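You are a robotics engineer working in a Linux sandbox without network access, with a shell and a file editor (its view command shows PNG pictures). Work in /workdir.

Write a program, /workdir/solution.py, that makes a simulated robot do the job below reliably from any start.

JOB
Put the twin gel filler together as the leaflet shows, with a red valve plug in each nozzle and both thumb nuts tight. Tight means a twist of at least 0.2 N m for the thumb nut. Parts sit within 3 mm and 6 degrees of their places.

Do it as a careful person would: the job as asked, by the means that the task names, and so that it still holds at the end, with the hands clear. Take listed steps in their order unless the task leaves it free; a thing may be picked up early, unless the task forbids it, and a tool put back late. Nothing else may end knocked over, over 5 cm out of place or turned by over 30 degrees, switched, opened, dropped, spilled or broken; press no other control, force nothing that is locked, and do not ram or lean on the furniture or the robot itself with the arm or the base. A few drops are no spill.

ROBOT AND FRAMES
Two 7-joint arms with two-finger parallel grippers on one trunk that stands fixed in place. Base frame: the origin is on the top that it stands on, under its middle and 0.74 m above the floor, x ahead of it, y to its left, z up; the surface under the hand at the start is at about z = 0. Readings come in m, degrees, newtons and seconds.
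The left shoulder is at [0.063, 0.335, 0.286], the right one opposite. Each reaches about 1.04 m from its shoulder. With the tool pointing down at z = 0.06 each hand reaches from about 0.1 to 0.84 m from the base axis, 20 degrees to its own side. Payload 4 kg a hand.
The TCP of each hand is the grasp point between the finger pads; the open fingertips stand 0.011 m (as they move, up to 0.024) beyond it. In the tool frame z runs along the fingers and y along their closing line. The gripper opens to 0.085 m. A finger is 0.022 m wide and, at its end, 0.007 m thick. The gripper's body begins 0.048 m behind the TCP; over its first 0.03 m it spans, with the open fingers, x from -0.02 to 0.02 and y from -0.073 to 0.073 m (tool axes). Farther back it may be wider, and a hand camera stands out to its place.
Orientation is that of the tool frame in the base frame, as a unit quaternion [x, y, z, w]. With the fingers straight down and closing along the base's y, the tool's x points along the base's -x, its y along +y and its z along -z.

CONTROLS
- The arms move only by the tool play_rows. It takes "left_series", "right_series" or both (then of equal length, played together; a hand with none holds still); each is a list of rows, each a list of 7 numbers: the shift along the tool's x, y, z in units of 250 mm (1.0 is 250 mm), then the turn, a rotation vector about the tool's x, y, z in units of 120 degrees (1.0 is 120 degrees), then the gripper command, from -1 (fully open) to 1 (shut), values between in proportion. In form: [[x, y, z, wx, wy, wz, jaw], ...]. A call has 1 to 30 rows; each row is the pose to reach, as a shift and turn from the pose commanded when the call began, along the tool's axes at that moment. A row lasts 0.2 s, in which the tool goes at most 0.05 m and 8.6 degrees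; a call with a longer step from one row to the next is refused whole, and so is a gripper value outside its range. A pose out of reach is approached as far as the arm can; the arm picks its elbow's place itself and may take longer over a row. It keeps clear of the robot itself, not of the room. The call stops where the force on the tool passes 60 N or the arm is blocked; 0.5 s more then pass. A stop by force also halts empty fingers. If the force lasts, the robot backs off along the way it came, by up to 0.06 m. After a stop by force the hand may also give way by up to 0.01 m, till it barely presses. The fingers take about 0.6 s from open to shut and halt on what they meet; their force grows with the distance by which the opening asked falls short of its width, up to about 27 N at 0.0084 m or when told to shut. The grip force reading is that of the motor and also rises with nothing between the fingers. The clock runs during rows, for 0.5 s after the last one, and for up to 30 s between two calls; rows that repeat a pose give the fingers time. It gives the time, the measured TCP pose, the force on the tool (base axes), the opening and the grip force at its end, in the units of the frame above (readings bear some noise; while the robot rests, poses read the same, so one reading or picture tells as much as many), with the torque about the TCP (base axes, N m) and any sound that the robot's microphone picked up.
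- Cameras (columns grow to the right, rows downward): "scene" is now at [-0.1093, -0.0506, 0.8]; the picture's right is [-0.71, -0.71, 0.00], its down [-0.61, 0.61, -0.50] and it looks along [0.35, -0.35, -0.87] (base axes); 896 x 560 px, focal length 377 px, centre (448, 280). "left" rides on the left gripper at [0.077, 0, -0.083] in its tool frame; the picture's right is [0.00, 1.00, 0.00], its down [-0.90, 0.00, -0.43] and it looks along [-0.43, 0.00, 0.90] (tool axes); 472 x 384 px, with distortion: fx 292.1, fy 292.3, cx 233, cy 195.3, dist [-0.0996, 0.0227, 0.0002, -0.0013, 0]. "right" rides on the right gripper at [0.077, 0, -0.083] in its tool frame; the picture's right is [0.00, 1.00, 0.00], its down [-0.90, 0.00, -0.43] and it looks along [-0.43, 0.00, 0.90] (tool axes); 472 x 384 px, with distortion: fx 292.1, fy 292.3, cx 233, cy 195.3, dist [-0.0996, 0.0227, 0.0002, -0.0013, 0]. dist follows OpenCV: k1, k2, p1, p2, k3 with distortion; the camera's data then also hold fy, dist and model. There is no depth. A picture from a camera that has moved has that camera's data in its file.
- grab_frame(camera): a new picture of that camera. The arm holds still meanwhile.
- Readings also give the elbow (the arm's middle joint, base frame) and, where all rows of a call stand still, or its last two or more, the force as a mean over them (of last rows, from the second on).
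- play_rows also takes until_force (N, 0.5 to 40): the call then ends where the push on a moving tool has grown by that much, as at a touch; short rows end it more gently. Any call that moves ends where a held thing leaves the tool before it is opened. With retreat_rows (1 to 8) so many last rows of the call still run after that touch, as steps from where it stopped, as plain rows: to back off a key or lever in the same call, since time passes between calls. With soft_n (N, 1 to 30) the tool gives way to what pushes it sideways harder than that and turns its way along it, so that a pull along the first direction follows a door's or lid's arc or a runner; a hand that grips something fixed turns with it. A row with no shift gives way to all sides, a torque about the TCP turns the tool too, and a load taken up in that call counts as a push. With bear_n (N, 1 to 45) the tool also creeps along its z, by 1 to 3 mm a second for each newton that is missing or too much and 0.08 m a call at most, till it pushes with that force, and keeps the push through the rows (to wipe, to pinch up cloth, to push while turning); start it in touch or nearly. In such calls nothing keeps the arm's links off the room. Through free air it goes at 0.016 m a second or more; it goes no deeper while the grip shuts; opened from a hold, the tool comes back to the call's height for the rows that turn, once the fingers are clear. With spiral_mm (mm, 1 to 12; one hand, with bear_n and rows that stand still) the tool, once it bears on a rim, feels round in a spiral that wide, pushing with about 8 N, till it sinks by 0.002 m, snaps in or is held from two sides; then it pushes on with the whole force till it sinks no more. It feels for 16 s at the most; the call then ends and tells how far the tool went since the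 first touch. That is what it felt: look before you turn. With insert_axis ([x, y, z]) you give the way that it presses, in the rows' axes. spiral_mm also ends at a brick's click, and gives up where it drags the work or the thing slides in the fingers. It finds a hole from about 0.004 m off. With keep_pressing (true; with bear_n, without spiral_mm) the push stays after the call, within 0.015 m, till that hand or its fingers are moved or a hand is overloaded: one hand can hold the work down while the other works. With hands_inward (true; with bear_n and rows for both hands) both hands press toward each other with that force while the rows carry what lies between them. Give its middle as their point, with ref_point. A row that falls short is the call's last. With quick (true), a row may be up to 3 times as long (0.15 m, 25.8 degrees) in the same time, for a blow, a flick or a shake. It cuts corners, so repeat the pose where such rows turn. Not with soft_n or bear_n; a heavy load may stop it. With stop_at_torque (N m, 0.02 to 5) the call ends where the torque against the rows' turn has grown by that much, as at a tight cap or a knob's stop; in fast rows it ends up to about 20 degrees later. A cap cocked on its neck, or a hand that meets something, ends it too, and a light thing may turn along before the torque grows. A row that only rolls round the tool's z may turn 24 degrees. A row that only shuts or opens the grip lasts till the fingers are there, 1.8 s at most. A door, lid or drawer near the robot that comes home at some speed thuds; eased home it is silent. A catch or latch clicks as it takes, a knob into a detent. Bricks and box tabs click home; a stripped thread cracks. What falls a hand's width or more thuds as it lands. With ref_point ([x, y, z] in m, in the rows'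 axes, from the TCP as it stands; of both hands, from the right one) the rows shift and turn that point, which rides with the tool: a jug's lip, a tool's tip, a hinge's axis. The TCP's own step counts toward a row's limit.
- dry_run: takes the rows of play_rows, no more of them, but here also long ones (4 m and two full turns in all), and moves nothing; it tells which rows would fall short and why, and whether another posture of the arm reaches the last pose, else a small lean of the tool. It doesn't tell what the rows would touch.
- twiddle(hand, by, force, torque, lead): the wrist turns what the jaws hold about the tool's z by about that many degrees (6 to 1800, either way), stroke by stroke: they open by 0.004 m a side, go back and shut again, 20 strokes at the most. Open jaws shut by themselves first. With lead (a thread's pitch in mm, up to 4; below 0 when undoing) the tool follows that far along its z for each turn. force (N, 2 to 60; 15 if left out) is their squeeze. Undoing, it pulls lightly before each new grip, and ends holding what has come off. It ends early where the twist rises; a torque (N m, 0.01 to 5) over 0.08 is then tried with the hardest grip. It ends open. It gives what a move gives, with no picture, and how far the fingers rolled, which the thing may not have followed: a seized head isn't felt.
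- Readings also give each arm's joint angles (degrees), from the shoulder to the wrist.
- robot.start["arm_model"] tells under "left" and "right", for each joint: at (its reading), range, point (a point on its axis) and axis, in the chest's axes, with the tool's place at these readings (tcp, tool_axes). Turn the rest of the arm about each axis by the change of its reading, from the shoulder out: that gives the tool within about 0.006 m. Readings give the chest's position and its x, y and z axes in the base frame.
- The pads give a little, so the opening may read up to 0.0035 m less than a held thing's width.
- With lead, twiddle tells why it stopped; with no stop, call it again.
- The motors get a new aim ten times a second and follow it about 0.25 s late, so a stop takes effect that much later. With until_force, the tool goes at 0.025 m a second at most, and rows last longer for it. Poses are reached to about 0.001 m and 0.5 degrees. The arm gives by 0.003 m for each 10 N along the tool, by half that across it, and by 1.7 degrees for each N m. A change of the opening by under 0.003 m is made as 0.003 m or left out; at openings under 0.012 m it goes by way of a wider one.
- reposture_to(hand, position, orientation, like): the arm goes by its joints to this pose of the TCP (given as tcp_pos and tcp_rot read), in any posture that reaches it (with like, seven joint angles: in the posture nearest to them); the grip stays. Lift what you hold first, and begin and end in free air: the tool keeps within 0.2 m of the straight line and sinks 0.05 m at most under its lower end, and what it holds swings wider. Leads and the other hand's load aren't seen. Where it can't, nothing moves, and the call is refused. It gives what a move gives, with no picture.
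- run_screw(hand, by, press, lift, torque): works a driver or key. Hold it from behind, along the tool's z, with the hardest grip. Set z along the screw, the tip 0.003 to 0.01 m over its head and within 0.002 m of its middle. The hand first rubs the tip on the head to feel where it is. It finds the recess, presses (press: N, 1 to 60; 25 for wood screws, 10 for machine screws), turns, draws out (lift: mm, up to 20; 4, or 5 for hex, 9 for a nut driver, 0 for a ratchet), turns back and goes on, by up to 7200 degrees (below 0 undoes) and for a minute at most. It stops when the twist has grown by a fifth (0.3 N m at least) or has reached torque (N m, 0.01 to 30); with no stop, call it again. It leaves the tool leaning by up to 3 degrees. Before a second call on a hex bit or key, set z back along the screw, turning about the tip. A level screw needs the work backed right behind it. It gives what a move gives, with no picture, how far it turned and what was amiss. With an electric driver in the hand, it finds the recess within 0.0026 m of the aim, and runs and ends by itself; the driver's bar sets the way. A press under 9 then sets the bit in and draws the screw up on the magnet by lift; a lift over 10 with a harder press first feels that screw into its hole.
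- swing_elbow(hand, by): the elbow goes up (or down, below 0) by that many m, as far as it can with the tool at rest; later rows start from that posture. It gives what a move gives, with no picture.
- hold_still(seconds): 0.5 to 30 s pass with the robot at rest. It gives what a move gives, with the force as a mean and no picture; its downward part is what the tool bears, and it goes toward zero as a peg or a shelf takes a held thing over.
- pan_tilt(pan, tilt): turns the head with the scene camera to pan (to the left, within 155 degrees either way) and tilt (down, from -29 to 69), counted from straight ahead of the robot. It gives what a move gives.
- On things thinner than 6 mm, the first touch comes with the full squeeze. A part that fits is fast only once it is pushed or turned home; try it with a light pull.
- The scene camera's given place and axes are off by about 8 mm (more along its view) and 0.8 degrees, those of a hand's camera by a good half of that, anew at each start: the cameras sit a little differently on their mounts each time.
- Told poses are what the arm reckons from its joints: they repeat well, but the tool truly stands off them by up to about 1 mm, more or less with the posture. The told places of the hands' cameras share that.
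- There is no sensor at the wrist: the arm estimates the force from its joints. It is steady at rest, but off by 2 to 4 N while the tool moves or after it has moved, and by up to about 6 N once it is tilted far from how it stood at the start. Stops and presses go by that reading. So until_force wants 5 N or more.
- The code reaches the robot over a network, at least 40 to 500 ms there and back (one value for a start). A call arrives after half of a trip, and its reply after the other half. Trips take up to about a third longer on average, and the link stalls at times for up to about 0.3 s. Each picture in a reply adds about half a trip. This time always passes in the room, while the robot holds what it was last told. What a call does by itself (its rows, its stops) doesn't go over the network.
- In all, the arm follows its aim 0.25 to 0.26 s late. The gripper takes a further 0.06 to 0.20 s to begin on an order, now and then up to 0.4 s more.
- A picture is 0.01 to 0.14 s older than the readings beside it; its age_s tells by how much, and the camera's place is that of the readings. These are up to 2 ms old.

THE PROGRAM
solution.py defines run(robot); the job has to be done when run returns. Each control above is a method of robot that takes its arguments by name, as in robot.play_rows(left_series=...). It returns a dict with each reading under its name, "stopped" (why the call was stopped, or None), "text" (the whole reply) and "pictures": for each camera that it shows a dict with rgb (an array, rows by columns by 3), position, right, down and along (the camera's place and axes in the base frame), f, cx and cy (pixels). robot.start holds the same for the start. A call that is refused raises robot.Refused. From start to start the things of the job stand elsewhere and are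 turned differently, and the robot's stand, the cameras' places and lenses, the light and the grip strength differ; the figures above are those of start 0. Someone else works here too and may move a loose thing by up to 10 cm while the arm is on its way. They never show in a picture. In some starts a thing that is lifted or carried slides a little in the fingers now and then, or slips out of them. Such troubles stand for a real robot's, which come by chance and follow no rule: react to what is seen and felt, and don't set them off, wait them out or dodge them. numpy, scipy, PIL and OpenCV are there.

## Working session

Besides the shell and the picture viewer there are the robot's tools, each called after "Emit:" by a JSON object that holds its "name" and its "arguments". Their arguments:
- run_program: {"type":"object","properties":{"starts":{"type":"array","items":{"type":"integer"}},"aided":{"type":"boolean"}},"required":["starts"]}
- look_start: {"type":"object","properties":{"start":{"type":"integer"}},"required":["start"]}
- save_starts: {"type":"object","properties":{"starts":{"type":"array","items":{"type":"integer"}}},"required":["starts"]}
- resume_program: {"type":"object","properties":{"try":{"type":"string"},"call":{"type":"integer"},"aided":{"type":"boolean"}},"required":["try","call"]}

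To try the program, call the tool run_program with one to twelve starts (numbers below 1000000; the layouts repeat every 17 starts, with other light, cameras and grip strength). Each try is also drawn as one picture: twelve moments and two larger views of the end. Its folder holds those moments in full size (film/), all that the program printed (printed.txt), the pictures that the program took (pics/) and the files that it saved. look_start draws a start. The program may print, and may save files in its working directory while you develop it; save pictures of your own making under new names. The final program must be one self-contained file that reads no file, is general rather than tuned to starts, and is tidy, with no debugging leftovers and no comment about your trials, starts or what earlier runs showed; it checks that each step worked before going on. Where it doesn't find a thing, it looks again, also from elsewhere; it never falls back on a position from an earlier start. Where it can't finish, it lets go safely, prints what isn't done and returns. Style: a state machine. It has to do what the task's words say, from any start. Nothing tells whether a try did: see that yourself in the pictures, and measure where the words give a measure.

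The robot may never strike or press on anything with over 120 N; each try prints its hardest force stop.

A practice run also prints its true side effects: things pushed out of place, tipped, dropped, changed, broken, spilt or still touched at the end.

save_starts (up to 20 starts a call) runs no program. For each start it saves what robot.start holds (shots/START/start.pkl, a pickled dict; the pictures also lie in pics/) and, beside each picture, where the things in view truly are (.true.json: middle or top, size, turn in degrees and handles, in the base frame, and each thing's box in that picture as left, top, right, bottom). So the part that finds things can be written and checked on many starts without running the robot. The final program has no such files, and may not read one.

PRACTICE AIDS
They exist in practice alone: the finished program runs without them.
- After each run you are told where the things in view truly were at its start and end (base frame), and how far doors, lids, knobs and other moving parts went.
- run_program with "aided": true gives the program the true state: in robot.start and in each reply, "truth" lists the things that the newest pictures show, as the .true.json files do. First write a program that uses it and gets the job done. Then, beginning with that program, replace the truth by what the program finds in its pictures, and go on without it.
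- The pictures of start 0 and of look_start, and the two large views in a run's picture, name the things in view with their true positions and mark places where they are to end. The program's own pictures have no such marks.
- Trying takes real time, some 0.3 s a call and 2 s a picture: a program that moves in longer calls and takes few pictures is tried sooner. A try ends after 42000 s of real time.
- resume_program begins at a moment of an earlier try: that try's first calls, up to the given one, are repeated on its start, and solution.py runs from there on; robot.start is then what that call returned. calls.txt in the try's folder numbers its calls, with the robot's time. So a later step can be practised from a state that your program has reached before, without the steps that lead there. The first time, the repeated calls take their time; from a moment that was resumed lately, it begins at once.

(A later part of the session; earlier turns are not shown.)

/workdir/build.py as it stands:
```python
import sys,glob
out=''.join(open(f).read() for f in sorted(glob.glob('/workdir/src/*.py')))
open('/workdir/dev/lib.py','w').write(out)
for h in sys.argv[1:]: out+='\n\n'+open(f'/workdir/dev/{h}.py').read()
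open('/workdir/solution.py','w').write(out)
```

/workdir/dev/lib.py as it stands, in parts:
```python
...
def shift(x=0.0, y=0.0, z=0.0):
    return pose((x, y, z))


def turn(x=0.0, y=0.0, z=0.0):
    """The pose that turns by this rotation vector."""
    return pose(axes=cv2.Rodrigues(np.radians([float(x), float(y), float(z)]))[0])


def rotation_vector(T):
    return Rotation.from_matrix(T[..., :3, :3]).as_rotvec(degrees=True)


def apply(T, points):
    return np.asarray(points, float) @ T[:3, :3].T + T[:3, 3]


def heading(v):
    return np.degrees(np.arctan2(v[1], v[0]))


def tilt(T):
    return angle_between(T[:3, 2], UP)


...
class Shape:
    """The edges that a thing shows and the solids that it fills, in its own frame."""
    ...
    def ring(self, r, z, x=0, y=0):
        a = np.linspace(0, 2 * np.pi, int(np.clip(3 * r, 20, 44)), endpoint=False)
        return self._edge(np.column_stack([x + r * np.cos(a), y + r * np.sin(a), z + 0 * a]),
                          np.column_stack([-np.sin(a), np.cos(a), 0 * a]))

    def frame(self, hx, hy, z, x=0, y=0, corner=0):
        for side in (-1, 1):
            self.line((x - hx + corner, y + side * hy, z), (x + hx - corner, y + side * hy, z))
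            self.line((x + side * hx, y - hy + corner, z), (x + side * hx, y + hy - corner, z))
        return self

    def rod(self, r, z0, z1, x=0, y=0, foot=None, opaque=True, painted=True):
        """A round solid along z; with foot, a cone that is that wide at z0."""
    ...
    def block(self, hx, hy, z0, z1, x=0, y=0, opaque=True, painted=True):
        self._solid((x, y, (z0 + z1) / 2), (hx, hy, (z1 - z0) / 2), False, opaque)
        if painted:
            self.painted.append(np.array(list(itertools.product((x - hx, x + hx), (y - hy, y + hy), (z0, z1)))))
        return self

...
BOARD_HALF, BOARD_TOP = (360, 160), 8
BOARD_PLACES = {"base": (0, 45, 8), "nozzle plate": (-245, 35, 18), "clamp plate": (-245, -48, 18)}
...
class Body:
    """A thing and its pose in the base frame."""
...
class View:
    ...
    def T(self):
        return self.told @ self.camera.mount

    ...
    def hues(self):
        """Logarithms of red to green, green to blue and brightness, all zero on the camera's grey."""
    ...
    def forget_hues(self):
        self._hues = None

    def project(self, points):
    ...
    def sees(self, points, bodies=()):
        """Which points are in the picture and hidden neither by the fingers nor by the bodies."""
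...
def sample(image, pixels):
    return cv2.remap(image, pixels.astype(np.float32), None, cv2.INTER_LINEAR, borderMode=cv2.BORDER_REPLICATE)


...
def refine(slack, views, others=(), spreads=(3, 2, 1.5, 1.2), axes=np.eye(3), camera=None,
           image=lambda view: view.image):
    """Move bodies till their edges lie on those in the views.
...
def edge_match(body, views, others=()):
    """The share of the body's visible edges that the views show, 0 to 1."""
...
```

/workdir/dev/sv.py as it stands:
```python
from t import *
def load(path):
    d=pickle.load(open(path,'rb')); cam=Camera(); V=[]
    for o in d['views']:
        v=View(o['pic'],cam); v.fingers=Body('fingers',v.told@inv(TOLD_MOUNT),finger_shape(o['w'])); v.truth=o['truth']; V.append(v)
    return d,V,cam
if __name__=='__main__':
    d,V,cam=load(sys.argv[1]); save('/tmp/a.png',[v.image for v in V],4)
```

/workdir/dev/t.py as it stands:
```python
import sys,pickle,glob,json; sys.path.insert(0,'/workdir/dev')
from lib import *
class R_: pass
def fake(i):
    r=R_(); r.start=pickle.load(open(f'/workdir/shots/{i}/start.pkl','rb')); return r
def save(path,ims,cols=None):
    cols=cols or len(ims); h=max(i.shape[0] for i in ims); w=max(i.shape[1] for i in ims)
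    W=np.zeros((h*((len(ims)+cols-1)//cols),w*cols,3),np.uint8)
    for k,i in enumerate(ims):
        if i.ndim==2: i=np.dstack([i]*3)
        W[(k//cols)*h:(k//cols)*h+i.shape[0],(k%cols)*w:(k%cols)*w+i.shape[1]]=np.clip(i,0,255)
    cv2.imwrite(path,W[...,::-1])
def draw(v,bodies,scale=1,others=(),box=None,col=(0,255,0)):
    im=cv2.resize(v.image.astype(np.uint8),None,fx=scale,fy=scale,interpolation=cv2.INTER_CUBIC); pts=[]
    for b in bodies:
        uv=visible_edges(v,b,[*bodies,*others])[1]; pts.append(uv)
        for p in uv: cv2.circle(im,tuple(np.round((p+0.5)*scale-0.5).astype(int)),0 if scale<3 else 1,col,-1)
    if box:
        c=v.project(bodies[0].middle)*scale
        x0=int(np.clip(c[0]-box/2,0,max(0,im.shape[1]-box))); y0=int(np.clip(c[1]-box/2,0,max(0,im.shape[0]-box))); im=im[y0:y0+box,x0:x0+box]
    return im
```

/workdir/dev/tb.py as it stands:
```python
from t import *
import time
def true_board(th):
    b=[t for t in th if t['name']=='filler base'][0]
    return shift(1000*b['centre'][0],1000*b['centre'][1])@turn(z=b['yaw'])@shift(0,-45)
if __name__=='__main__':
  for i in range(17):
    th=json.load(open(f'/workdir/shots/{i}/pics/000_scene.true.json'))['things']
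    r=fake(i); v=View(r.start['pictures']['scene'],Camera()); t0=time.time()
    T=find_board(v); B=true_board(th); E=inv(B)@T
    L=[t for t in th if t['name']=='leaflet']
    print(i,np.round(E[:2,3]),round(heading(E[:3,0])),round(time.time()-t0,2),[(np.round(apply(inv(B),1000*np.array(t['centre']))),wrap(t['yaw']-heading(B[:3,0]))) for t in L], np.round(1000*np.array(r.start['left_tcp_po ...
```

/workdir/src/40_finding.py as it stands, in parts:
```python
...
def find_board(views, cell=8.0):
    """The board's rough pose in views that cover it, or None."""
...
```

Emit:
{"name": "run_program", "arguments": {"starts": [19,20,22,24,25,26,27,30,32], "aided": true}}

```text
start 19: the program ran to its end; ended at 56 s after 25 calls; force stops 0; side effects: none; picture: runs/011_start19/film.png
truly, at the start (base frame, m): drip pan middle [0.667, 0.489, 0.014], turned 32.0 degrees; nozzle plate middle [0.658, 0.679, 0.022], turned -135.0 degrees; nozzle middle [0.363, 0.221, 0.029], turned 95.0 degrees; valve plug middle [0.339, 0.6, 0.018], turned -10.0 degrees; barrel middle [0.401, 0.371, 0.036], turned -173.0 degrees; piston middle [0.597, 0.385, 0.047], turned -123.0 degrees; nozzle middle [0.167, 0.247, 0.021], turned 155.0 degrees; valve plug middle [0.437, 0.264, 0.01], turned 62.0 degrees; barrel middle [0.224, 0.425, 0.036], turned -176.0 degrees; piston middle [0.347, 0.29, 0.055], turned 130.0 degrees; clamp plate middle [0.599, 0.737, 0.022], turned -135.0 degrees; push bar middle [0.263, 0.515, 0.015], turned -17.0 degrees; thumb nut middle [0.294, 0.167, 0.006], turned -55.0 degrees; thumb nut middle [0.307, 0.11, 0.006], turned -158.0 degrees; filler base middle [0.492, 0.498, 0.092], turned -135.0 degrees; filler board middle [0.46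, 0.53, 0.018], turned -135.0 degrees
truly, at the end (base frame, m): drip pan middle [0.667, 0.489, 0.014], turned 32.0 degrees; nozzle plate middle [0.658, 0.679, 0.022], turned -135.0 degrees; nozzle middle [0.363, 0.221, 0.029], turned 95.0 degrees; barrel middle [0.401, 0.371, 0.036], turned -173.0 degrees; nozzle middle [0.167, 0.247, 0.021], turned 155.0 degrees; valve plug middle [0.437, 0.264, 0.01], turned 62.0 degrees; barrel middle [0.224, 0.425, 0.036], turned -176.0 degrees; piston middle [0.347, 0.29, 0.055], turned 130.0 degrees; clamp plate middle [0.599, 0.737, 0.022], turned -135.0 degrees; push bar middle [0.263, 0.515, 0.015], turned -17.0 degrees; thumb nut middle [0.294, 0.167, 0.006], turned -55.0 degrees; thumb nut middle [0.307, 0.11, 0.006], turned -158.0 degrees; filler base middle [0.492, 0.498, 0.092], turned -135.0 degrees; filler board middle [0.46, 0.53, 0.018], turned -135.0 degrees; leaflet middle [0.713, 0.247, 0.133], turned -137.0 degrees

start 20: the program ran to its end; ended at 43 s after 23 calls; force stops 0; side effects: none; picture: runs/011_start20/film.png
truly, at the start (base frame, m): drip pan middle [0.591, -0.611, 0.016], turned 177.0 degrees; nozzle plate middle [0.643, -0.481, 0.022], turned 135.0 degrees; nozzle middle [0.162, -0.062, 0.021], turned -137.0 degrees; valve plug middle [0.559, -0.188, 0.018], turned -161.0 degrees; barrel middle [0.354, -0.198, 0.036], turned 135.0 degrees; piston middle [0.403, -0.382, 0.055], turned -70.0 degrees; nozzle middle [0.22, -0.267, 0.021], turned 135.0 degrees; valve plug middle [0.145, -0.117, 0.01], turned 169.0 degrees; barrel middle [0.272, -0.207, 0.036], turned 104.0 degrees; piston middle [0.199, 0.008, 0.047], turned -33.0 degrees; clamp plate middle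 [0.702, -0.422, 0.022], turned 135.0 degrees; push bar middle [0.477, -0.112, 0.015], turned 154.0 degrees; thumb nut middle [0.206, -0.099, 0.014], turned -22.0 degrees; thumb nut middle [0.32, 0.069, 0.01], turned 93.0 degrees; leaflet middle [0.257, -0.597, 0.133], turned 132.0 degrees; filler base middle [0.463, -0.315, 0.092], turned 135.0 degrees
truly, at the end (base frame, m): drip pan middle [0.591, -0.611, 0.016], turned 177.0 degrees; nozzle plate middle [0.643, -0.481, 0.022], turned 135.0 degrees; nozzle middle [0.162, -0.062, 0.021], turned -137.0 degrees; valve plug middle [0.559, -0.188, 0.018], turned -161.0 degrees; barrel middle [0.354, -0.198, 0.036], turned 135.0 degrees; piston middle [0.403, -0.382, 0.055], turned -70.0 degrees; nozzle middle [0.22, -0.267, 0.021], turned 135.0 degrees; valve plug middle [0.145, -0.117, 0.01], turned 169.0 degrees; barrel middle [0.272, -0.207, 0.036], turned 104.0 degrees; piston middle [0.199, 0.008, 0.047], turned -33.0 degrees; clamp plate middle [0.702, -0.422, 0.022], turned 135.0 degrees; push bar middle [0.477, -0.112, 0.015], turned 154.0 degrees; thumb nut middle [0.206, -0.099, 0.014], turned -22.0 degrees; thumb nut middle [0.32, 0.069, 0.01], turned 93.0 degrees; filler base middle [0.463, -0.315, 0.092], turned 135.0 degrees; filler board middle [0.495, -0.283, 0.018], turned 135.0 degrees

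start 22: the program ran to its end; ended at 53 s after 23 calls; force stops 0; side effects: none; picture: runs/011_start22/film.png
truly, at the start (base frame, m): drip pan middle [0.511, -0.537, 0.015], turned 129.0 degrees; nozzle plate middle [0.679, -0.516, 0.022], turned 135.0 degrees; nozzle middle [0.4, -0.012, 0.029], turned -149.0 degrees; valve plug middle [0.648, -0.244, 0.018], turned 28.0 degrees; barrel middle [0.407, -0.452, 0.032], turned -36.0 degrees; piston middle [0.318, -0.415, 0.03], turned -68.0 degrees; nozzle middle [0.268, -0.173, 0.029], turned 116.0 degrees; valve plug middle [0.334, -0.245, 0.018], turned 104.0 degrees; barrel middle [0.254, -0.318, 0.028], turned 43.0 degrees; piston middle [0.321, -0.134, 0.055], turned -35.0 degrees; clamp plate middle [0.738, -0.457, 0.022], turned 135.0 degrees; push bar middle [0.551, -0.161, 0.015], turned 50.0 degrees; thumb nut middle [0.195, -0.228, 0.01], turned -2.0 degrees; thumb nut middle [0.252, -0.075, 0.011], turned 44.0 degrees; leaflet middle [0.266, -0.53, 0.133], turned 137.0 degrees; filler base middle [0.499, -0.35, 0.092], turned 135.0 degrees
truly, at the end (base frame, m): drip pan middle [0.511, -0.537, 0.015], turned 129.0 degrees; nozzle plate middle [0.679, -0.516, 0.022], turned 135.0 degrees; nozzle middle [0.4, -0.012, 0.029], turned -149.0 degrees; valve plug middle [0.648, -0.244, 0.018], turned 28.0 degrees; barrel middle [0.407, -0.452, 0.032], turned -36.0 degrees; piston middle [0.318, -0.415, 0.03], turned -68.0 degrees; nozzle middle [0.268, -0.173, 0.029], turned 116.0 degrees; valve plug middle [0.334, -0.245, 0.018], turned 104.0 degrees; barrel middle [0.254, -0.318, 0.028], turned 43.0 degrees; piston middle [0.321, -0.134, 0.055], turned -35.0 degrees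; clamp plate middle [0.738, -0.457, 0.022], turned 135.0 degrees; push bar middle [0.551, -0.161, 0.015], turned 50.0 degrees; thumb nut middle [0.195, -0.228, 0.01], turned -2.0 degrees; thumb nut middle [0.252, -0.075, 0.011], turned 44.0 degrees; leaflet middle [0.266, -0.53, 0.133], turned 137.0 degrees; filler base middle [0.499, -0.35, 0.092], turned 135.0 degrees

start 24: the program ran to its end; ended at 45 s after 23 calls; force stops 0; side effects: none; picture: runs/011_start24/film.png
truly, at the start (base frame, m): drip pan middle [0.618, -0.653, 0.015], turned -100.0 degrees; nozzle plate middle [0.679, -0.516, 0.022], turned 135.0 degrees; nozzle middle [0.197, -0.128, 0.021], turned -50.0 degrees; valve plug middle [0.677, -0.293, 0.018], turned -118.0 degrees; barrel middle [0.39, -0.399, 0.036], turned 101.0 degrees; piston middle [0.281, -0.411, 0.011], turned 153.0 degrees; nozzle middle [0.144, -0.197, 0.021], turned -29.0 degrees; valve plug middle [0.257, -0.226, 0.018], turned 168.0 degrees; barrel middle [0.363, 0.002, 0.036], turned 90.0 degrees; piston middle [0.443, -0.117, 0.055], turned 167.0 degrees; clamp plate middle [0.738, -0.457, 0.022], turned 135.0 degrees; push bar middle [0.501, -0.536, 0.013], turned 41.0 degrees; thumb nut middle [0.302, -0.165, 0.014], turned -167.0 degrees; thumb nut middle [0.24, -0.031, 0.006], turned -61.0 degrees; leaflet middle [0.244, -0.586, 0.133], turned 132.0 degrees; pot of basil middle [0.463, -0.951, 0.125], turned 115.0 degrees
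truly, at the end (base frame, m): drip pan middle [0.618, -0.653, 0.015], turned -100.0 degrees; nozzle plate middle [0.679, -0.516, 0.022], turned 135.0 degrees; nozzle middle [0.197, -0.128, 0.021], turned -50.0 degrees; valve plug middle [0.677, -0.293, 0.018], turned -118.0 degrees; barrel middle [0.39, -0.399, 0.036], turned 101.0 degrees; piston middle [0.281, -0.411, 0.011], turned 153.0 degrees; nozzle middle [0.144, -0.197, 0.021], turned -29.0 degrees; valve plug middle [0.257, -0.226, 0.018], turned 168.0 degrees; barrel middle [0.363, 0.002, 0.036], turned 90.0 degrees; piston middle [0.443, -0.117, 0.055], turned 167.0 degrees; clamp plate middle [0.738, -0.457, 0.022], turned 135.0 degrees; push bar middle [0.501, -0.536, 0.013], turned 41.0 degrees; thumb nut middle [0.302, -0.165, 0.014], turned -167.0 degrees; thumb nut middle [0.24, -0.031, 0.006], turned -61.0 degrees; filler base middle [0.499, -0.35, 0.092], turned 135.0 degrees; filler board middle [0.53, -0.318, 0.018], turned 135.0 degrees

start 25: the program crashed; ended at 3 s after 1 calls; force stops 0; side effects: none; picture: runs/011_start25/film.png
truly, at the start (base frame, m): drip pan middle [0.562, -0.59, 0.014], turned -34.0 degrees; nozzle plate middle [0.679, -0.516, 0.022], turned 135.0 degrees; nozzle middle [0.219, -0.068, 0.021], turned -62.0 degrees; valve plug middle [0.599, -0.237, 0.018], turned -17.0 degrees; barrel middle [0.389, -0.233, 0.036], turned 135.0 degrees; piston middle [0.357, -0.417, 0.047], turned 44.0 degrees; nozzle middle [0.326, 0.018, 0.021], turned 85.0 degrees; valve plug middle [0.233, -0.29, 0.01], turned 171.0 degrees; barrel middle [0.166, -0.139, 0.028], turned 169.0 degrees; piston middle [0.231, 0.011, 0.011], turned -133.0 degrees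; clamp plate middle [0.738, -0.457, 0.022], turned 135.0 degrees; push bar middle [0.52, -0.099, 0.015], turned 108.0 degrees; thumb nut middle [0.444, -0.046, 0.014], turned 9.0 degrees; thumb nut middle [0.354, -0.157, 0.014], turned 125.0 degrees; leaflet middle [0.307, -0.586, 0.133], turned 131.0 degrees; filler base middle [0.499, -0.35, 0.092], turned 135.0 degrees
truly, at the end (base frame, m): drip pan middle [0.562, -0.59, 0.014], turned -34.0 degrees; nozzle plate middle [0.679, -0.516, 0.022], turned 135.0 degrees; nozzle middle [0.219, -0.068, 0.021], turned -62.0 degrees; valve plug middle [0.599, -0.237, 0.018], turned -17.0 degrees; barrel middle [0.389, -0.233, 0.036], turned 135.0 degrees; piston middle [0.357, -0.417, 0.047], turned 44.0 degrees; nozzle middle [0.326, 0.018, 0.021], turned 85.0 degrees; valve plug middle [0.233, -0.29, 0.01], turned 171.0 degrees; barrel middle [0.166, -0.139, 0.028], turned 169.0 degrees; piston middle [0.231, 0.011, 0.011], turned -133.0 degrees; clamp plate middle [0.738, -0.457, 0.022], turned 135.0 degrees; push bar middle [0.52, -0.099, 0.015], turned 108.0 degrees; thumb nut middle [0.444, -0.046, 0.014], turned 9.0 degrees; thumb nut middle [0.354, -0.157, 0.014], turned 125.0 degrees; leaflet middle [0.307, -0.586, 0.133], turned 131.0 degrees; filler base middle [0.499, -0.35, 0.092], turned 135.0 degrees
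Traceback (most recent call last):
  File "solution.py", line 753, in run
    assert idle.move(shift(z=max(0, 380 - idle.T[2, 3])) @ idle.T)
           ~~~~~~~~~^^^^^^^^^^^^^^^^^^^^^^^^^^^^^^^^^^^^^^^^^^^^^^
AssertionError

start 26: the program ran to its end; ended at 43 s after 23 calls; force stops 0; side effects: none; picture: runs/011_start26/film.png
truly, at the start (base frame, m): drip pan middle [0.649, -0.643, 0.016], turned -32.0 degrees; nozzle plate middle [0.679, -0.516, 0.022], turned 135.0 degrees; nozzle middle [0.156, -0.158, 0.021], turned -107.0 degrees; valve plug middle [0.554, -0.221, 0.018], turned 163.0 degrees; barrel middle [0.408, -0.397, 0.036], turned 168.0 degrees; piston middle [0.426, -0.516, 0.034], turned -71.0 degrees; nozzle middle [0.272, -0.236, 0.029], turned -9.0 degrees; valve plug middle [0.339, -0.272, 0.018], turned 56.0 degrees; barrel middle [0.464, -0.117, 0.036], turned 20.0 degrees; piston middle [0.425, -0.059, 0.055], turned 18.0 degrees; clamp plate middle [0.738, -0.457, 0.022], turned 135.0 degrees; push bar middle [0.624, -0.285, 0.015], turned 179.0 degrees; thumb nut middle [0.355, -0.133, 0.014], turned -97.0 degrees; thumb nut middle [0.203, -0.063, 0.006], turned 29.0 degrees; leaflet middle [0.327, -0.581, 0.133], turned 140.0 degrees; filler base middle [0.499, -0.35, 0.092], turned 135.0 degrees
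truly, at the end (base frame, m): drip pan middle [0.649, -0.643, 0.016], turned -32.0 degrees; nozzle plate middle [0.679, -0.516, 0.022], turned 135.0 degrees; nozzle middle [0.156, -0.158, 0.021], turned -107.0 degrees; valve plug middle [0.554, -0.221, 0.018], turned 163.0 degrees; barrel middle [0.408, -0.397, 0.036], turned 168.0 degrees; piston middle [0.426, -0.516, 0.034], turned -71.0 degrees; nozzle middle [0.272, -0.236, 0.029], turned -9.0 degrees; barrel middle [0.464, -0.117, 0.036], turned 20.0 degrees; piston middle [0.425, -0.059, 0.055], turned 18.0 degrees; clamp plate middle [0.738, -0.457, 0.022], turned 135.0 degrees; push bar middle [0.624, -0.285, 0.015], turned 179.0 degrees; thumb nut middle [0.355, -0.133, 0.014], turned -97.0 degrees; thumb nut middle [0.203, -0.063, 0.006], turned 29.0 degrees; filler base middle [0.499, -0.35, 0.092], turned 135.0 degrees; filler board middle [0.53, -0.318, 0.018], turned 135.0 degrees; leaflet middle [0.327, -0.581, 0.133], turned 140.0 degrees

start 27: the program ran to its end; ended at 62 s after 25 calls; force stops 0; side effects: none; picture: runs/011_start27/film.png
truly, at the start (base frame, m): drip pan middle [0.692, 0.525, 0.015], turned -49.0 degrees; nozzle plate middle [0.658, 0.679, 0.022], turned -135.0 degrees; nozzle middle [0.242, 0.361, 0.029], turned 122.0 degrees; valve plug middle [0.468, 0.709, 0.018], turned 142.0 degrees; barrel middle [0.375, 0.389, 0.036], turned -135.0 degrees; piston middle [0.549, 0.344, 0.047], turned -164.0 degrees; nozzle middle [0.342, 0.192, 0.029], turned 133.0 degrees; valve plug middle [0.224, 0.469, 0.018], turned 110.0 degrees; barrel middle [0.195, 0.228, 0.028], turned 80.0 degrees; clamp plate middle [0.599, 0.737, 0.022], turned -135.0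 degrees; push bar middle [0.365, 0.546, 0.015], turned -152.0 degrees; thumb nut middle [0.163, 0.301, 0.01], turned 61.0 degrees; thumb nut middle [0.261, 0.448, 0.014], turned 161.0 degrees; filler base middle [0.492, 0.498, 0.092], turned -135.0 degrees; filler board middle [0.46, 0.53, 0.018], turned -135.0 degrees; leaflet middle [0.699, 0.22, 0.133], turned -122.0 degrees
truly, at the end (base frame, m): drip pan middle [0.692, 0.525, 0.015], turned -49.0 degrees; nozzle plate middle [0.658, 0.679, 0.022], turned -135.0 degrees; nozzle middle [0.242, 0.361, 0.029], turned 122.0 degrees; valve plug middle [0.468, 0.709, 0.018], turned 142.0 degrees; barrel middle [0.375, 0.389, 0.036], turned -135.0 degrees; nozzle middle [0.342, 0.192, 0.029], turned 133.0 degrees; valve plug middle [0.224, 0.469, 0.018], turned 110.0 degrees; barrel middle [0.195, 0.228, 0.028], turned 80.0 degrees; piston middle [0.167, 0.421, 0.055], turned -131.0 degrees; clamp plate middle [0.599, 0.737, 0.022], turned -135.0 degrees; push bar middle [0.365, 0.546, 0.015], turned -152.0 degrees; thumb nut middle [0.163, 0.301, 0.01], turned 61.0 degrees; thumb nut middle [0.261, 0.448, 0.014], turned 161.0 degrees; filler base middle [0.492, 0.498, 0.092], turned -135.0 degrees; filler board middle [0.46, 0.53, 0.018], turned -135.0 degrees; leaflet middle [0.699, 0.22, 0.133], turned -122.0 degrees

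start 30: the program ran to its end; ended at 44 s after 23 calls; force stops 0; side effects: none; picture: runs/011_start30/film.png
truly, at the start (base frame, m): drip pan middle [0.651, -0.651, 0.016], turned 110.0 degrees; nozzle plate middle [0.679, -0.516, 0.022], turned 135.0 degrees; nozzle middle [0.18, -0.091, 0.021], turned -114.0 degrees; valve plug middle [0.495, -0.481, 0.018], turned 18.0 degrees; barrel middle [0.325, -0.303, 0.036], turned 95.0 degrees; piston middle [0.332, -0.457, 0.011], turned 170.0 degrees; nozzle middle [0.442, -0.059, 0.029], turned -80.0 degrees; valve plug middle [0.211, -0.238, 0.01], turned 36.0 degrees; barrel middle [0.182, -0.19, 0.036], turned -160.0 degrees; piston middle [0.342, 0.053, 0.047], turned 33.0 degrees; clamp plate middle [0.738, -0.457, 0.022], turned 135.0 degrees; push bar middle [0.629, -0.282, 0.015], turned -48.0 degrees; thumb nut middle [0.274, -0.003, 0.006], turned 56.0 degrees; thumb nut middle [0.223, -0.142, 0.014], turned -81.0 degrees; leaflet middle [0.284, -0.622, 0.133], turned 131.0 degrees; filler base middle [0.499, -0.35, 0.092], turned 135.0 degrees
truly, at the end (base frame, m): drip pan middle [0.651, -0.651, 0.016], turned 110.0 degrees; nozzle plate middle [0.679, -0.516, 0.022], turned 135.0 degrees; nozzle middle [0.18, -0.091, 0.021], turned -114.0 degrees; valve plug middle [0.495, -0.481, 0.018], turned 18.0 degrees; barrel middle [0.325, -0.303, 0.036], turned 95.0 degrees; piston middle [0.332, -0.457, 0.011], turned 170.0 degrees; nozzle middle [0.442, -0.059, 0.029], turned -80.0 degrees; valve plug middle [0.211, -0.238, 0.01], turned 36.0 degrees; barrel middle [0.182, -0.19, 0.036], turned -160.0 degrees; piston middle [0.342, 0.053, 0.047], turned 33.0 degrees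; clamp plate middle [0.738, -0.457, 0.022], turned 135.0 degrees; push bar middle [0.629, -0.282, 0.015], turned -48.0 degrees; thumb nut middle [0.274, -0.003, 0.006], turned 56.0 degrees; thumb nut middle [0.223, -0.142, 0.014], turned -81.0 degrees; filler base middle [0.499, -0.35, 0.092], turned 135.0 degrees; filler board middle [0.53, -0.318, 0.018], turned 135.0 degrees

start 32: the program crashed; ended at 3 s after 1 calls; force stops 0; side effects: none; picture: runs/011_start32/film.png
truly, at the start (base frame, m): drip pan middle [0.605, -0.587, 0.016], turned 135.0 degrees; nozzle plate middle [0.679, -0.516, 0.022], turned 135.0 degrees; nozzle middle [0.332, -0.167, 0.029], turned -170.0 degrees; valve plug middle [0.552, -0.144, 0.018], turned 164.0 degrees; barrel middle [0.288, -0.346, 0.028], turned 58.0 degrees; piston middle [0.358, -0.284, 0.055], turned -133.0 degrees; nozzle middle [0.392, -0.22, 0.029], turned -142.0 degrees; valve plug middle [0.255, -0.225, 0.018], turned 174.0 degrees; barrel middle [0.307, 0.033, 0.02], turned 45.0 degrees; piston middle [0.187, -0.166, 0.055], turned -112.0 degrees; clamp plate middle [0.738, -0.457, 0.022], turned 135.0 degrees; push bar middle [0.607, -0.25, 0.015], turned 14.0 degrees; thumb nut middle [0.443, -0.071, 0.014], turned -78.0 degrees; thumb nut middle [0.387, -0.033, 0.014], turned -158.0 degrees; leaflet middle [0.267, -0.535, 0.133], turned 135.0 degrees; filler base middle [0.499, -0.35, 0.092], turned 135.0 degrees
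truly, at the end (base frame, m): drip pan middle [0.605, -0.587, 0.016], turned 135.0 degrees; nozzle plate middle [0.679, -0.516, 0.022], turned 135.0 degrees; nozzle middle [0.332, -0.167, 0.029], turned -170.0 degrees; valve plug middle [0.552, -0.144, 0.018], turned 164.0 degrees; barrel middle [0.288, -0.346, 0.028], turned 58.0 degrees; piston middle [0.358, -0.284, 0.055], turned -133.0 degrees; nozzle middle [0.392, -0.22, 0.029], turned -142.0 degrees; valve plug middle [0.255, -0.225, 0.018], turned 174.0 degrees; barrel middle [0.307, 0.033, 0.02], turned 45.0 degrees; piston middle [0.187, -0.166, 0.055], turned -112.0 degrees; clamp plate middle [0.738, -0.457, 0.022], turned 135.0 degrees; push bar middle [0.607, -0.25, 0.015], turned 14.0 degrees; thumb nut middle [0.443, -0.071, 0.014], turned -78.0 degrees; thumb nut middle [0.387, -0.033, 0.014], turned -158.0 degrees; leaflet middle [0.267, -0.535, 0.133], turned 135.0 degrees; filler base middle [0.499, -0.35, 0.092], turned 135.0 degrees
Traceback (most recent call last):
  File "solution.py", line 753, in run
    assert idle.move(shift(z=max(0, 380 - idle.T[2, 3])) @ idle.T)
           ~~~~~~~~~^^^^^^^^^^^^^^^^^^^^^^^^^^^^^^^^^^^^^^^^^^^^^^
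AssertionError
```

```bash
cd /workdir && sed -i '/assert idle.move(shift(z=max/d' dev/h_survey.py && cat >> src/40_finding.py <<'E'
def calibrate(views, board):
    """Fit the board, what stands in its marked places, and the camera's mount and colours to the views."""
    camera = views[0].camera
    board.T = find_board(views) if find_board(views) is not None else board.T
    level = (20, 20, 0, 0, 0, 2)
    group = Body("board", board.T, Shape().block(*BOARD_HALF, 0, BOARD_TOP).frame(*BOARD_HALF, BOARD_TOP))
    refine({group: level}, views, spreads=(16, 12, 8, 6, 4, 3), camera=camera, image=lambda view: 300 * view.hues[..., :2])
    board.T = group.T
    ground = apply(board.T, [(x, y, BOARD_TOP) for x in range(-340, 341, 20) for y in range(-140, 141, 20)])
    camera.grey = np.median(np.vstack([sample(view.image, view.project(ground[view.sees(ground)])[None])[0]
                                       for view in views if view.sees(ground).any()]), axis=0)
    for view in views:
        view.forget_hues()
    placed = [Body(kind, board.T @ shift(*place)) for kind, place in BOARD_PLACES.items()]
    refine({body: level for body in (board, *placed)}, views, spreads=(5, 4, 3, 2, 2, 1.5, 1.2, 1.2), camera=camera)
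    return placed


E
python3 build.py; cd dev; cat > cal.py <<'E'
from sv import *
from tb import true_board
import time
np.set_printoptions(precision=2,suppress=True,linewidth=200)
def things(V):
    out=[]
    for v in V:
        tr=v.truth; tr=tr['things'] if isinstance(tr,dict) else tr
        for t in tr:
            if not any(t['name']==o['name'] and t['centre']==o['centre'] for o in out): out.append(t)
    return out
if __name__=='__main__':
  for p in sorted(glob.glob('../runs/*/survey.pkl')):
    d,V,cam=load(p)
    if not V: continue
    t0=time.time(); board=Body('board',d['B']); P=calibrate(V,board); th=things(V); B=true_board(th)
    print(p[8:19],round(time.time()-t0,1),cam.mount[:3,3],rotation_vector(cam.mount),'board',(inv(B)@board.T)[:2,3],[ (inv(board.T)@b.T)[:2,3] for b in P],np.array([edge_match(b,V,P+[board]) for b in [board]+P]))
    pickle.dump(dict(mount=cam.mount,grey=cam.grey,board=board.T,placed=[b.T for b in P]),open(p.replace('survey','cal'),'wb'))
  save('/tmp/a.png',[draw(v,[board]+P) for v in V],4)
E
python3 cal.py
```

```text
010_start14 4.0 [ 4.72 -2.14  6.79] [-0.31  0.07  0.33] board [1.56 0.99] [array([ 0.23, 44.18]), array([-244.89,   35.15]), array([-245.2 ,  -47.75])] [0.58 0.77 0.73 0.85]
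011_start19 3.7 [-1.17 -2.2   1.31] [-0.32  0.19  0.3 ] board [ 0.7  -0.85] [array([ 0.49, 44.76]), array([-244.57,   35.9 ]), array([-244.84,  -47.2 ])] [0.59 0.81 0.78 0.86]
011_start20 4.3 [ 2.11 -2.07  6.43] [0.68 0.38 0.15] board [ 0.73 -0.75] [array([-0.1 , 44.62]), array([-245.22,   35.64]), array([-245.49,  -47.39])] [0.56 0.77 0.73 0.8 ]
011_start22 3.8 [ 1.68  0.54 -2.14] [0.1  0.31 0.23] board [-1.37  2.29] [array([ 0.67, 44.45]), array([-244.6 ,   35.45]), array([-244.92,  -47.62])] [0.57 0.79 0.72 0.86]
011_start24 4.1 [ 1.42 -5.24 -2.03] [-0.45 -0.19  0.09] board [-0.51  0.46] [array([ 0.25, 44.42]), array([-244.83,   35.54]), array([-245.05,  -47.41])] [0.55 0.76 0.68 0.8 ]
011_start26 3.7 [ 0.92 -2.17  5.1 ] [-0.09  0.36  0.27] board [-1.01  0.56] [array([ 0.59, 44.39]), array([-244.82,   35.07]), array([-245.05,  -47.98])] [0.56 0.77 0.69 0.8 ]
011_start27 3.7 [-2.33  1.29  2.55] [-0.01  0.29 -0.27] board [ 0.45 -1.47] [array([ 0.38, 44.58]), array([-244.75,   35.6 ]), array([-245.02,  -47.37])] [0.59 0.82 0.73 0.84]
011_start30 3.9 [5.34 1.98 2.08] [-0.15 -0.09 -0.46] board [-0.42  0.47] [array([-0.04, 44.64]), array([-245.19,   35.92]), array([-245.5 ,  -47.27])] [0.57 0.79 0.74 0.8 ]
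```

View /tmp/a.png

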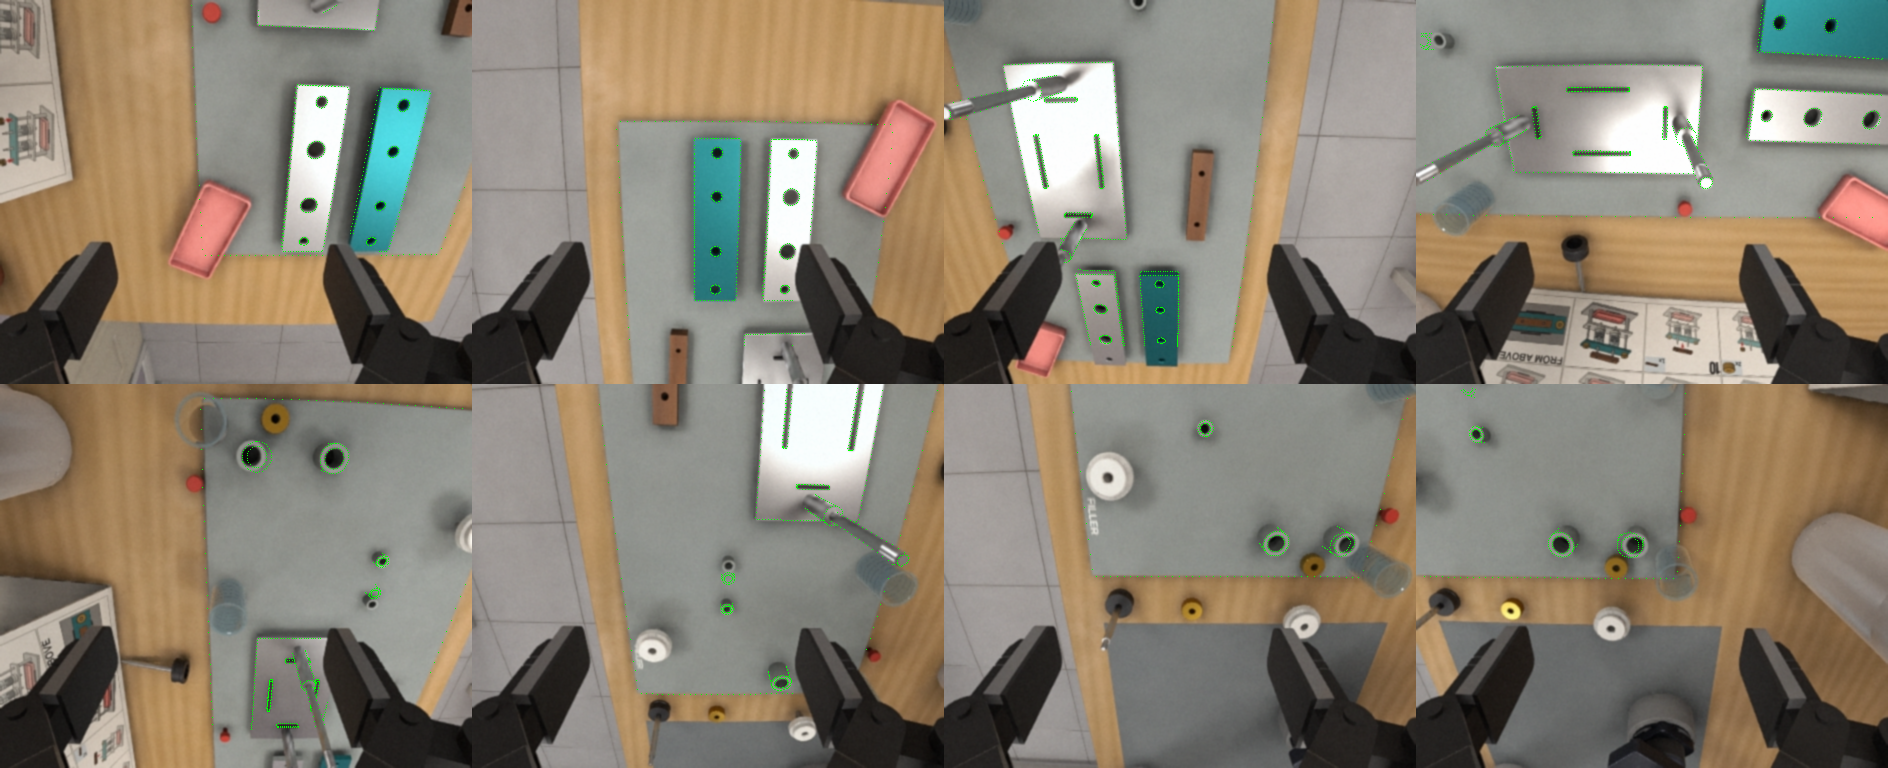

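```bash
cd /workdir/dev && cat >> sv.py <<'E'
def loaded(p):
    d,V,cam=load(p); c=pickle.load(open(p.replace('survey','cal'),'rb')); cam.mount=c['mount']; cam.grey=c['grey']
    return d,V,Body('board',c['board']),[Body(k,T) for k,T in zip(BOARD_PLACES,c['placed'])]
def surveys(): return [p for p in sorted(glob.glob('/workdir/runs/*/survey.pkl')) if pickle.load(open(p,'rb'))['views']]
E
cat > sock.py <<'E'
from cal import *
ims=[]
for p in surveys():
    d,V,board,P=loaded(p); out=[]
    for r,bore,top,x,y in ((13,8.8,36,310,40),(13,8.8,36,310,110),(7,4.5,22,205,-35),(7,4.5,22,150,-35)):
        b=Body('s',board.T@shift(x,y),Shape().rod(r,8,top).ring(r,top).ring(bore,top)); refine({b:(8,8,0,0,0,0)},V,spreads=(5,3,2,1.2,1.2)); out.append((inv(board.T)@b.T)[:2,3])
    th=things(V); L=[t for t in th if t['name']=='leaflet']
    if not L: print('no leaflet'); continue
    L=L[0]; T=shift(1000*L['centre'][0],1000*L['centre'][1])@turn(z=L['yaw'])@shift(0,-90,2)@turn(x=62)@shift(0,148.5)
    b=Body('leaflet',T); refine({b:(10,10,10,3,3,3)},V,spreads=(10,8,5,3,2,1.2,1.2))
    foot=b.T@shift(0,-148.5)
    print(np.ravel(out),L['size'],L['yaw'],'foot',apply(inv(shift(1000*L['centre'][0],1000*L['centre'][1])@turn(z=L['yaw'])),foot[:3,3]),round(tilt(b.T),1),round(heading(b.T[:3,0]),1),'in board',apply(inv(board.T),foot[:3,3]),round(edge_match(b,V),2))
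    if '14' in p or '22' in p or '19' in p: ims+=[draw(V[k],[b]) for k in (0,3,4,7)]
save('/tmp/a.png',ims,4)
E
python3 sock.py
```

```text
[310.25  38.2  310.5  113.22 205.15 -36.4  150.08 -36.21] [0.42, 0.193, 0.265] 132.0 foot [  0.6  -95.94   4.97] 60.3 132.1 in board [-50.09 256.7    4.97] 0.96
[310.32  38.25 310.58 113.27 204.94 -36.36 149.99 -35.8 ] [0.42, 0.193, 0.265] -137.0 foot [  1.46 -96.32   5.63] 60.0 -136.6 in board [ 19.69 283.22   5.63] 0.94
no leaflet
[310.45  38.32 310.76 113.26 205.26 -36.23 150.45 -36.1 ] [0.42, 0.193, 0.265] 137.0 foot [  0.06 -95.     5.93] 60.4 137.2 in board [ 42.66 239.72   5.93] 0.95
no leaflet
[310.33  38.28 310.55 113.3  205.14 -36.44 150.18 -35.99] [0.42, 0.193, 0.265] 140.0 foot [ -0.24 -96.97   5.41] 60.2 140.5 in board [-31.97 232.86   5.41] 0.95
[310.21  38.26 310.51 113.29 205.   -36.26 150.1  -36.  ] [0.42, 0.193, 0.265] -122.0 foot [  0.34 -97.2    5.24] 60.8 -121.8 in board [ 73.02 294.53   5.24] 0.97
no leaflet
```

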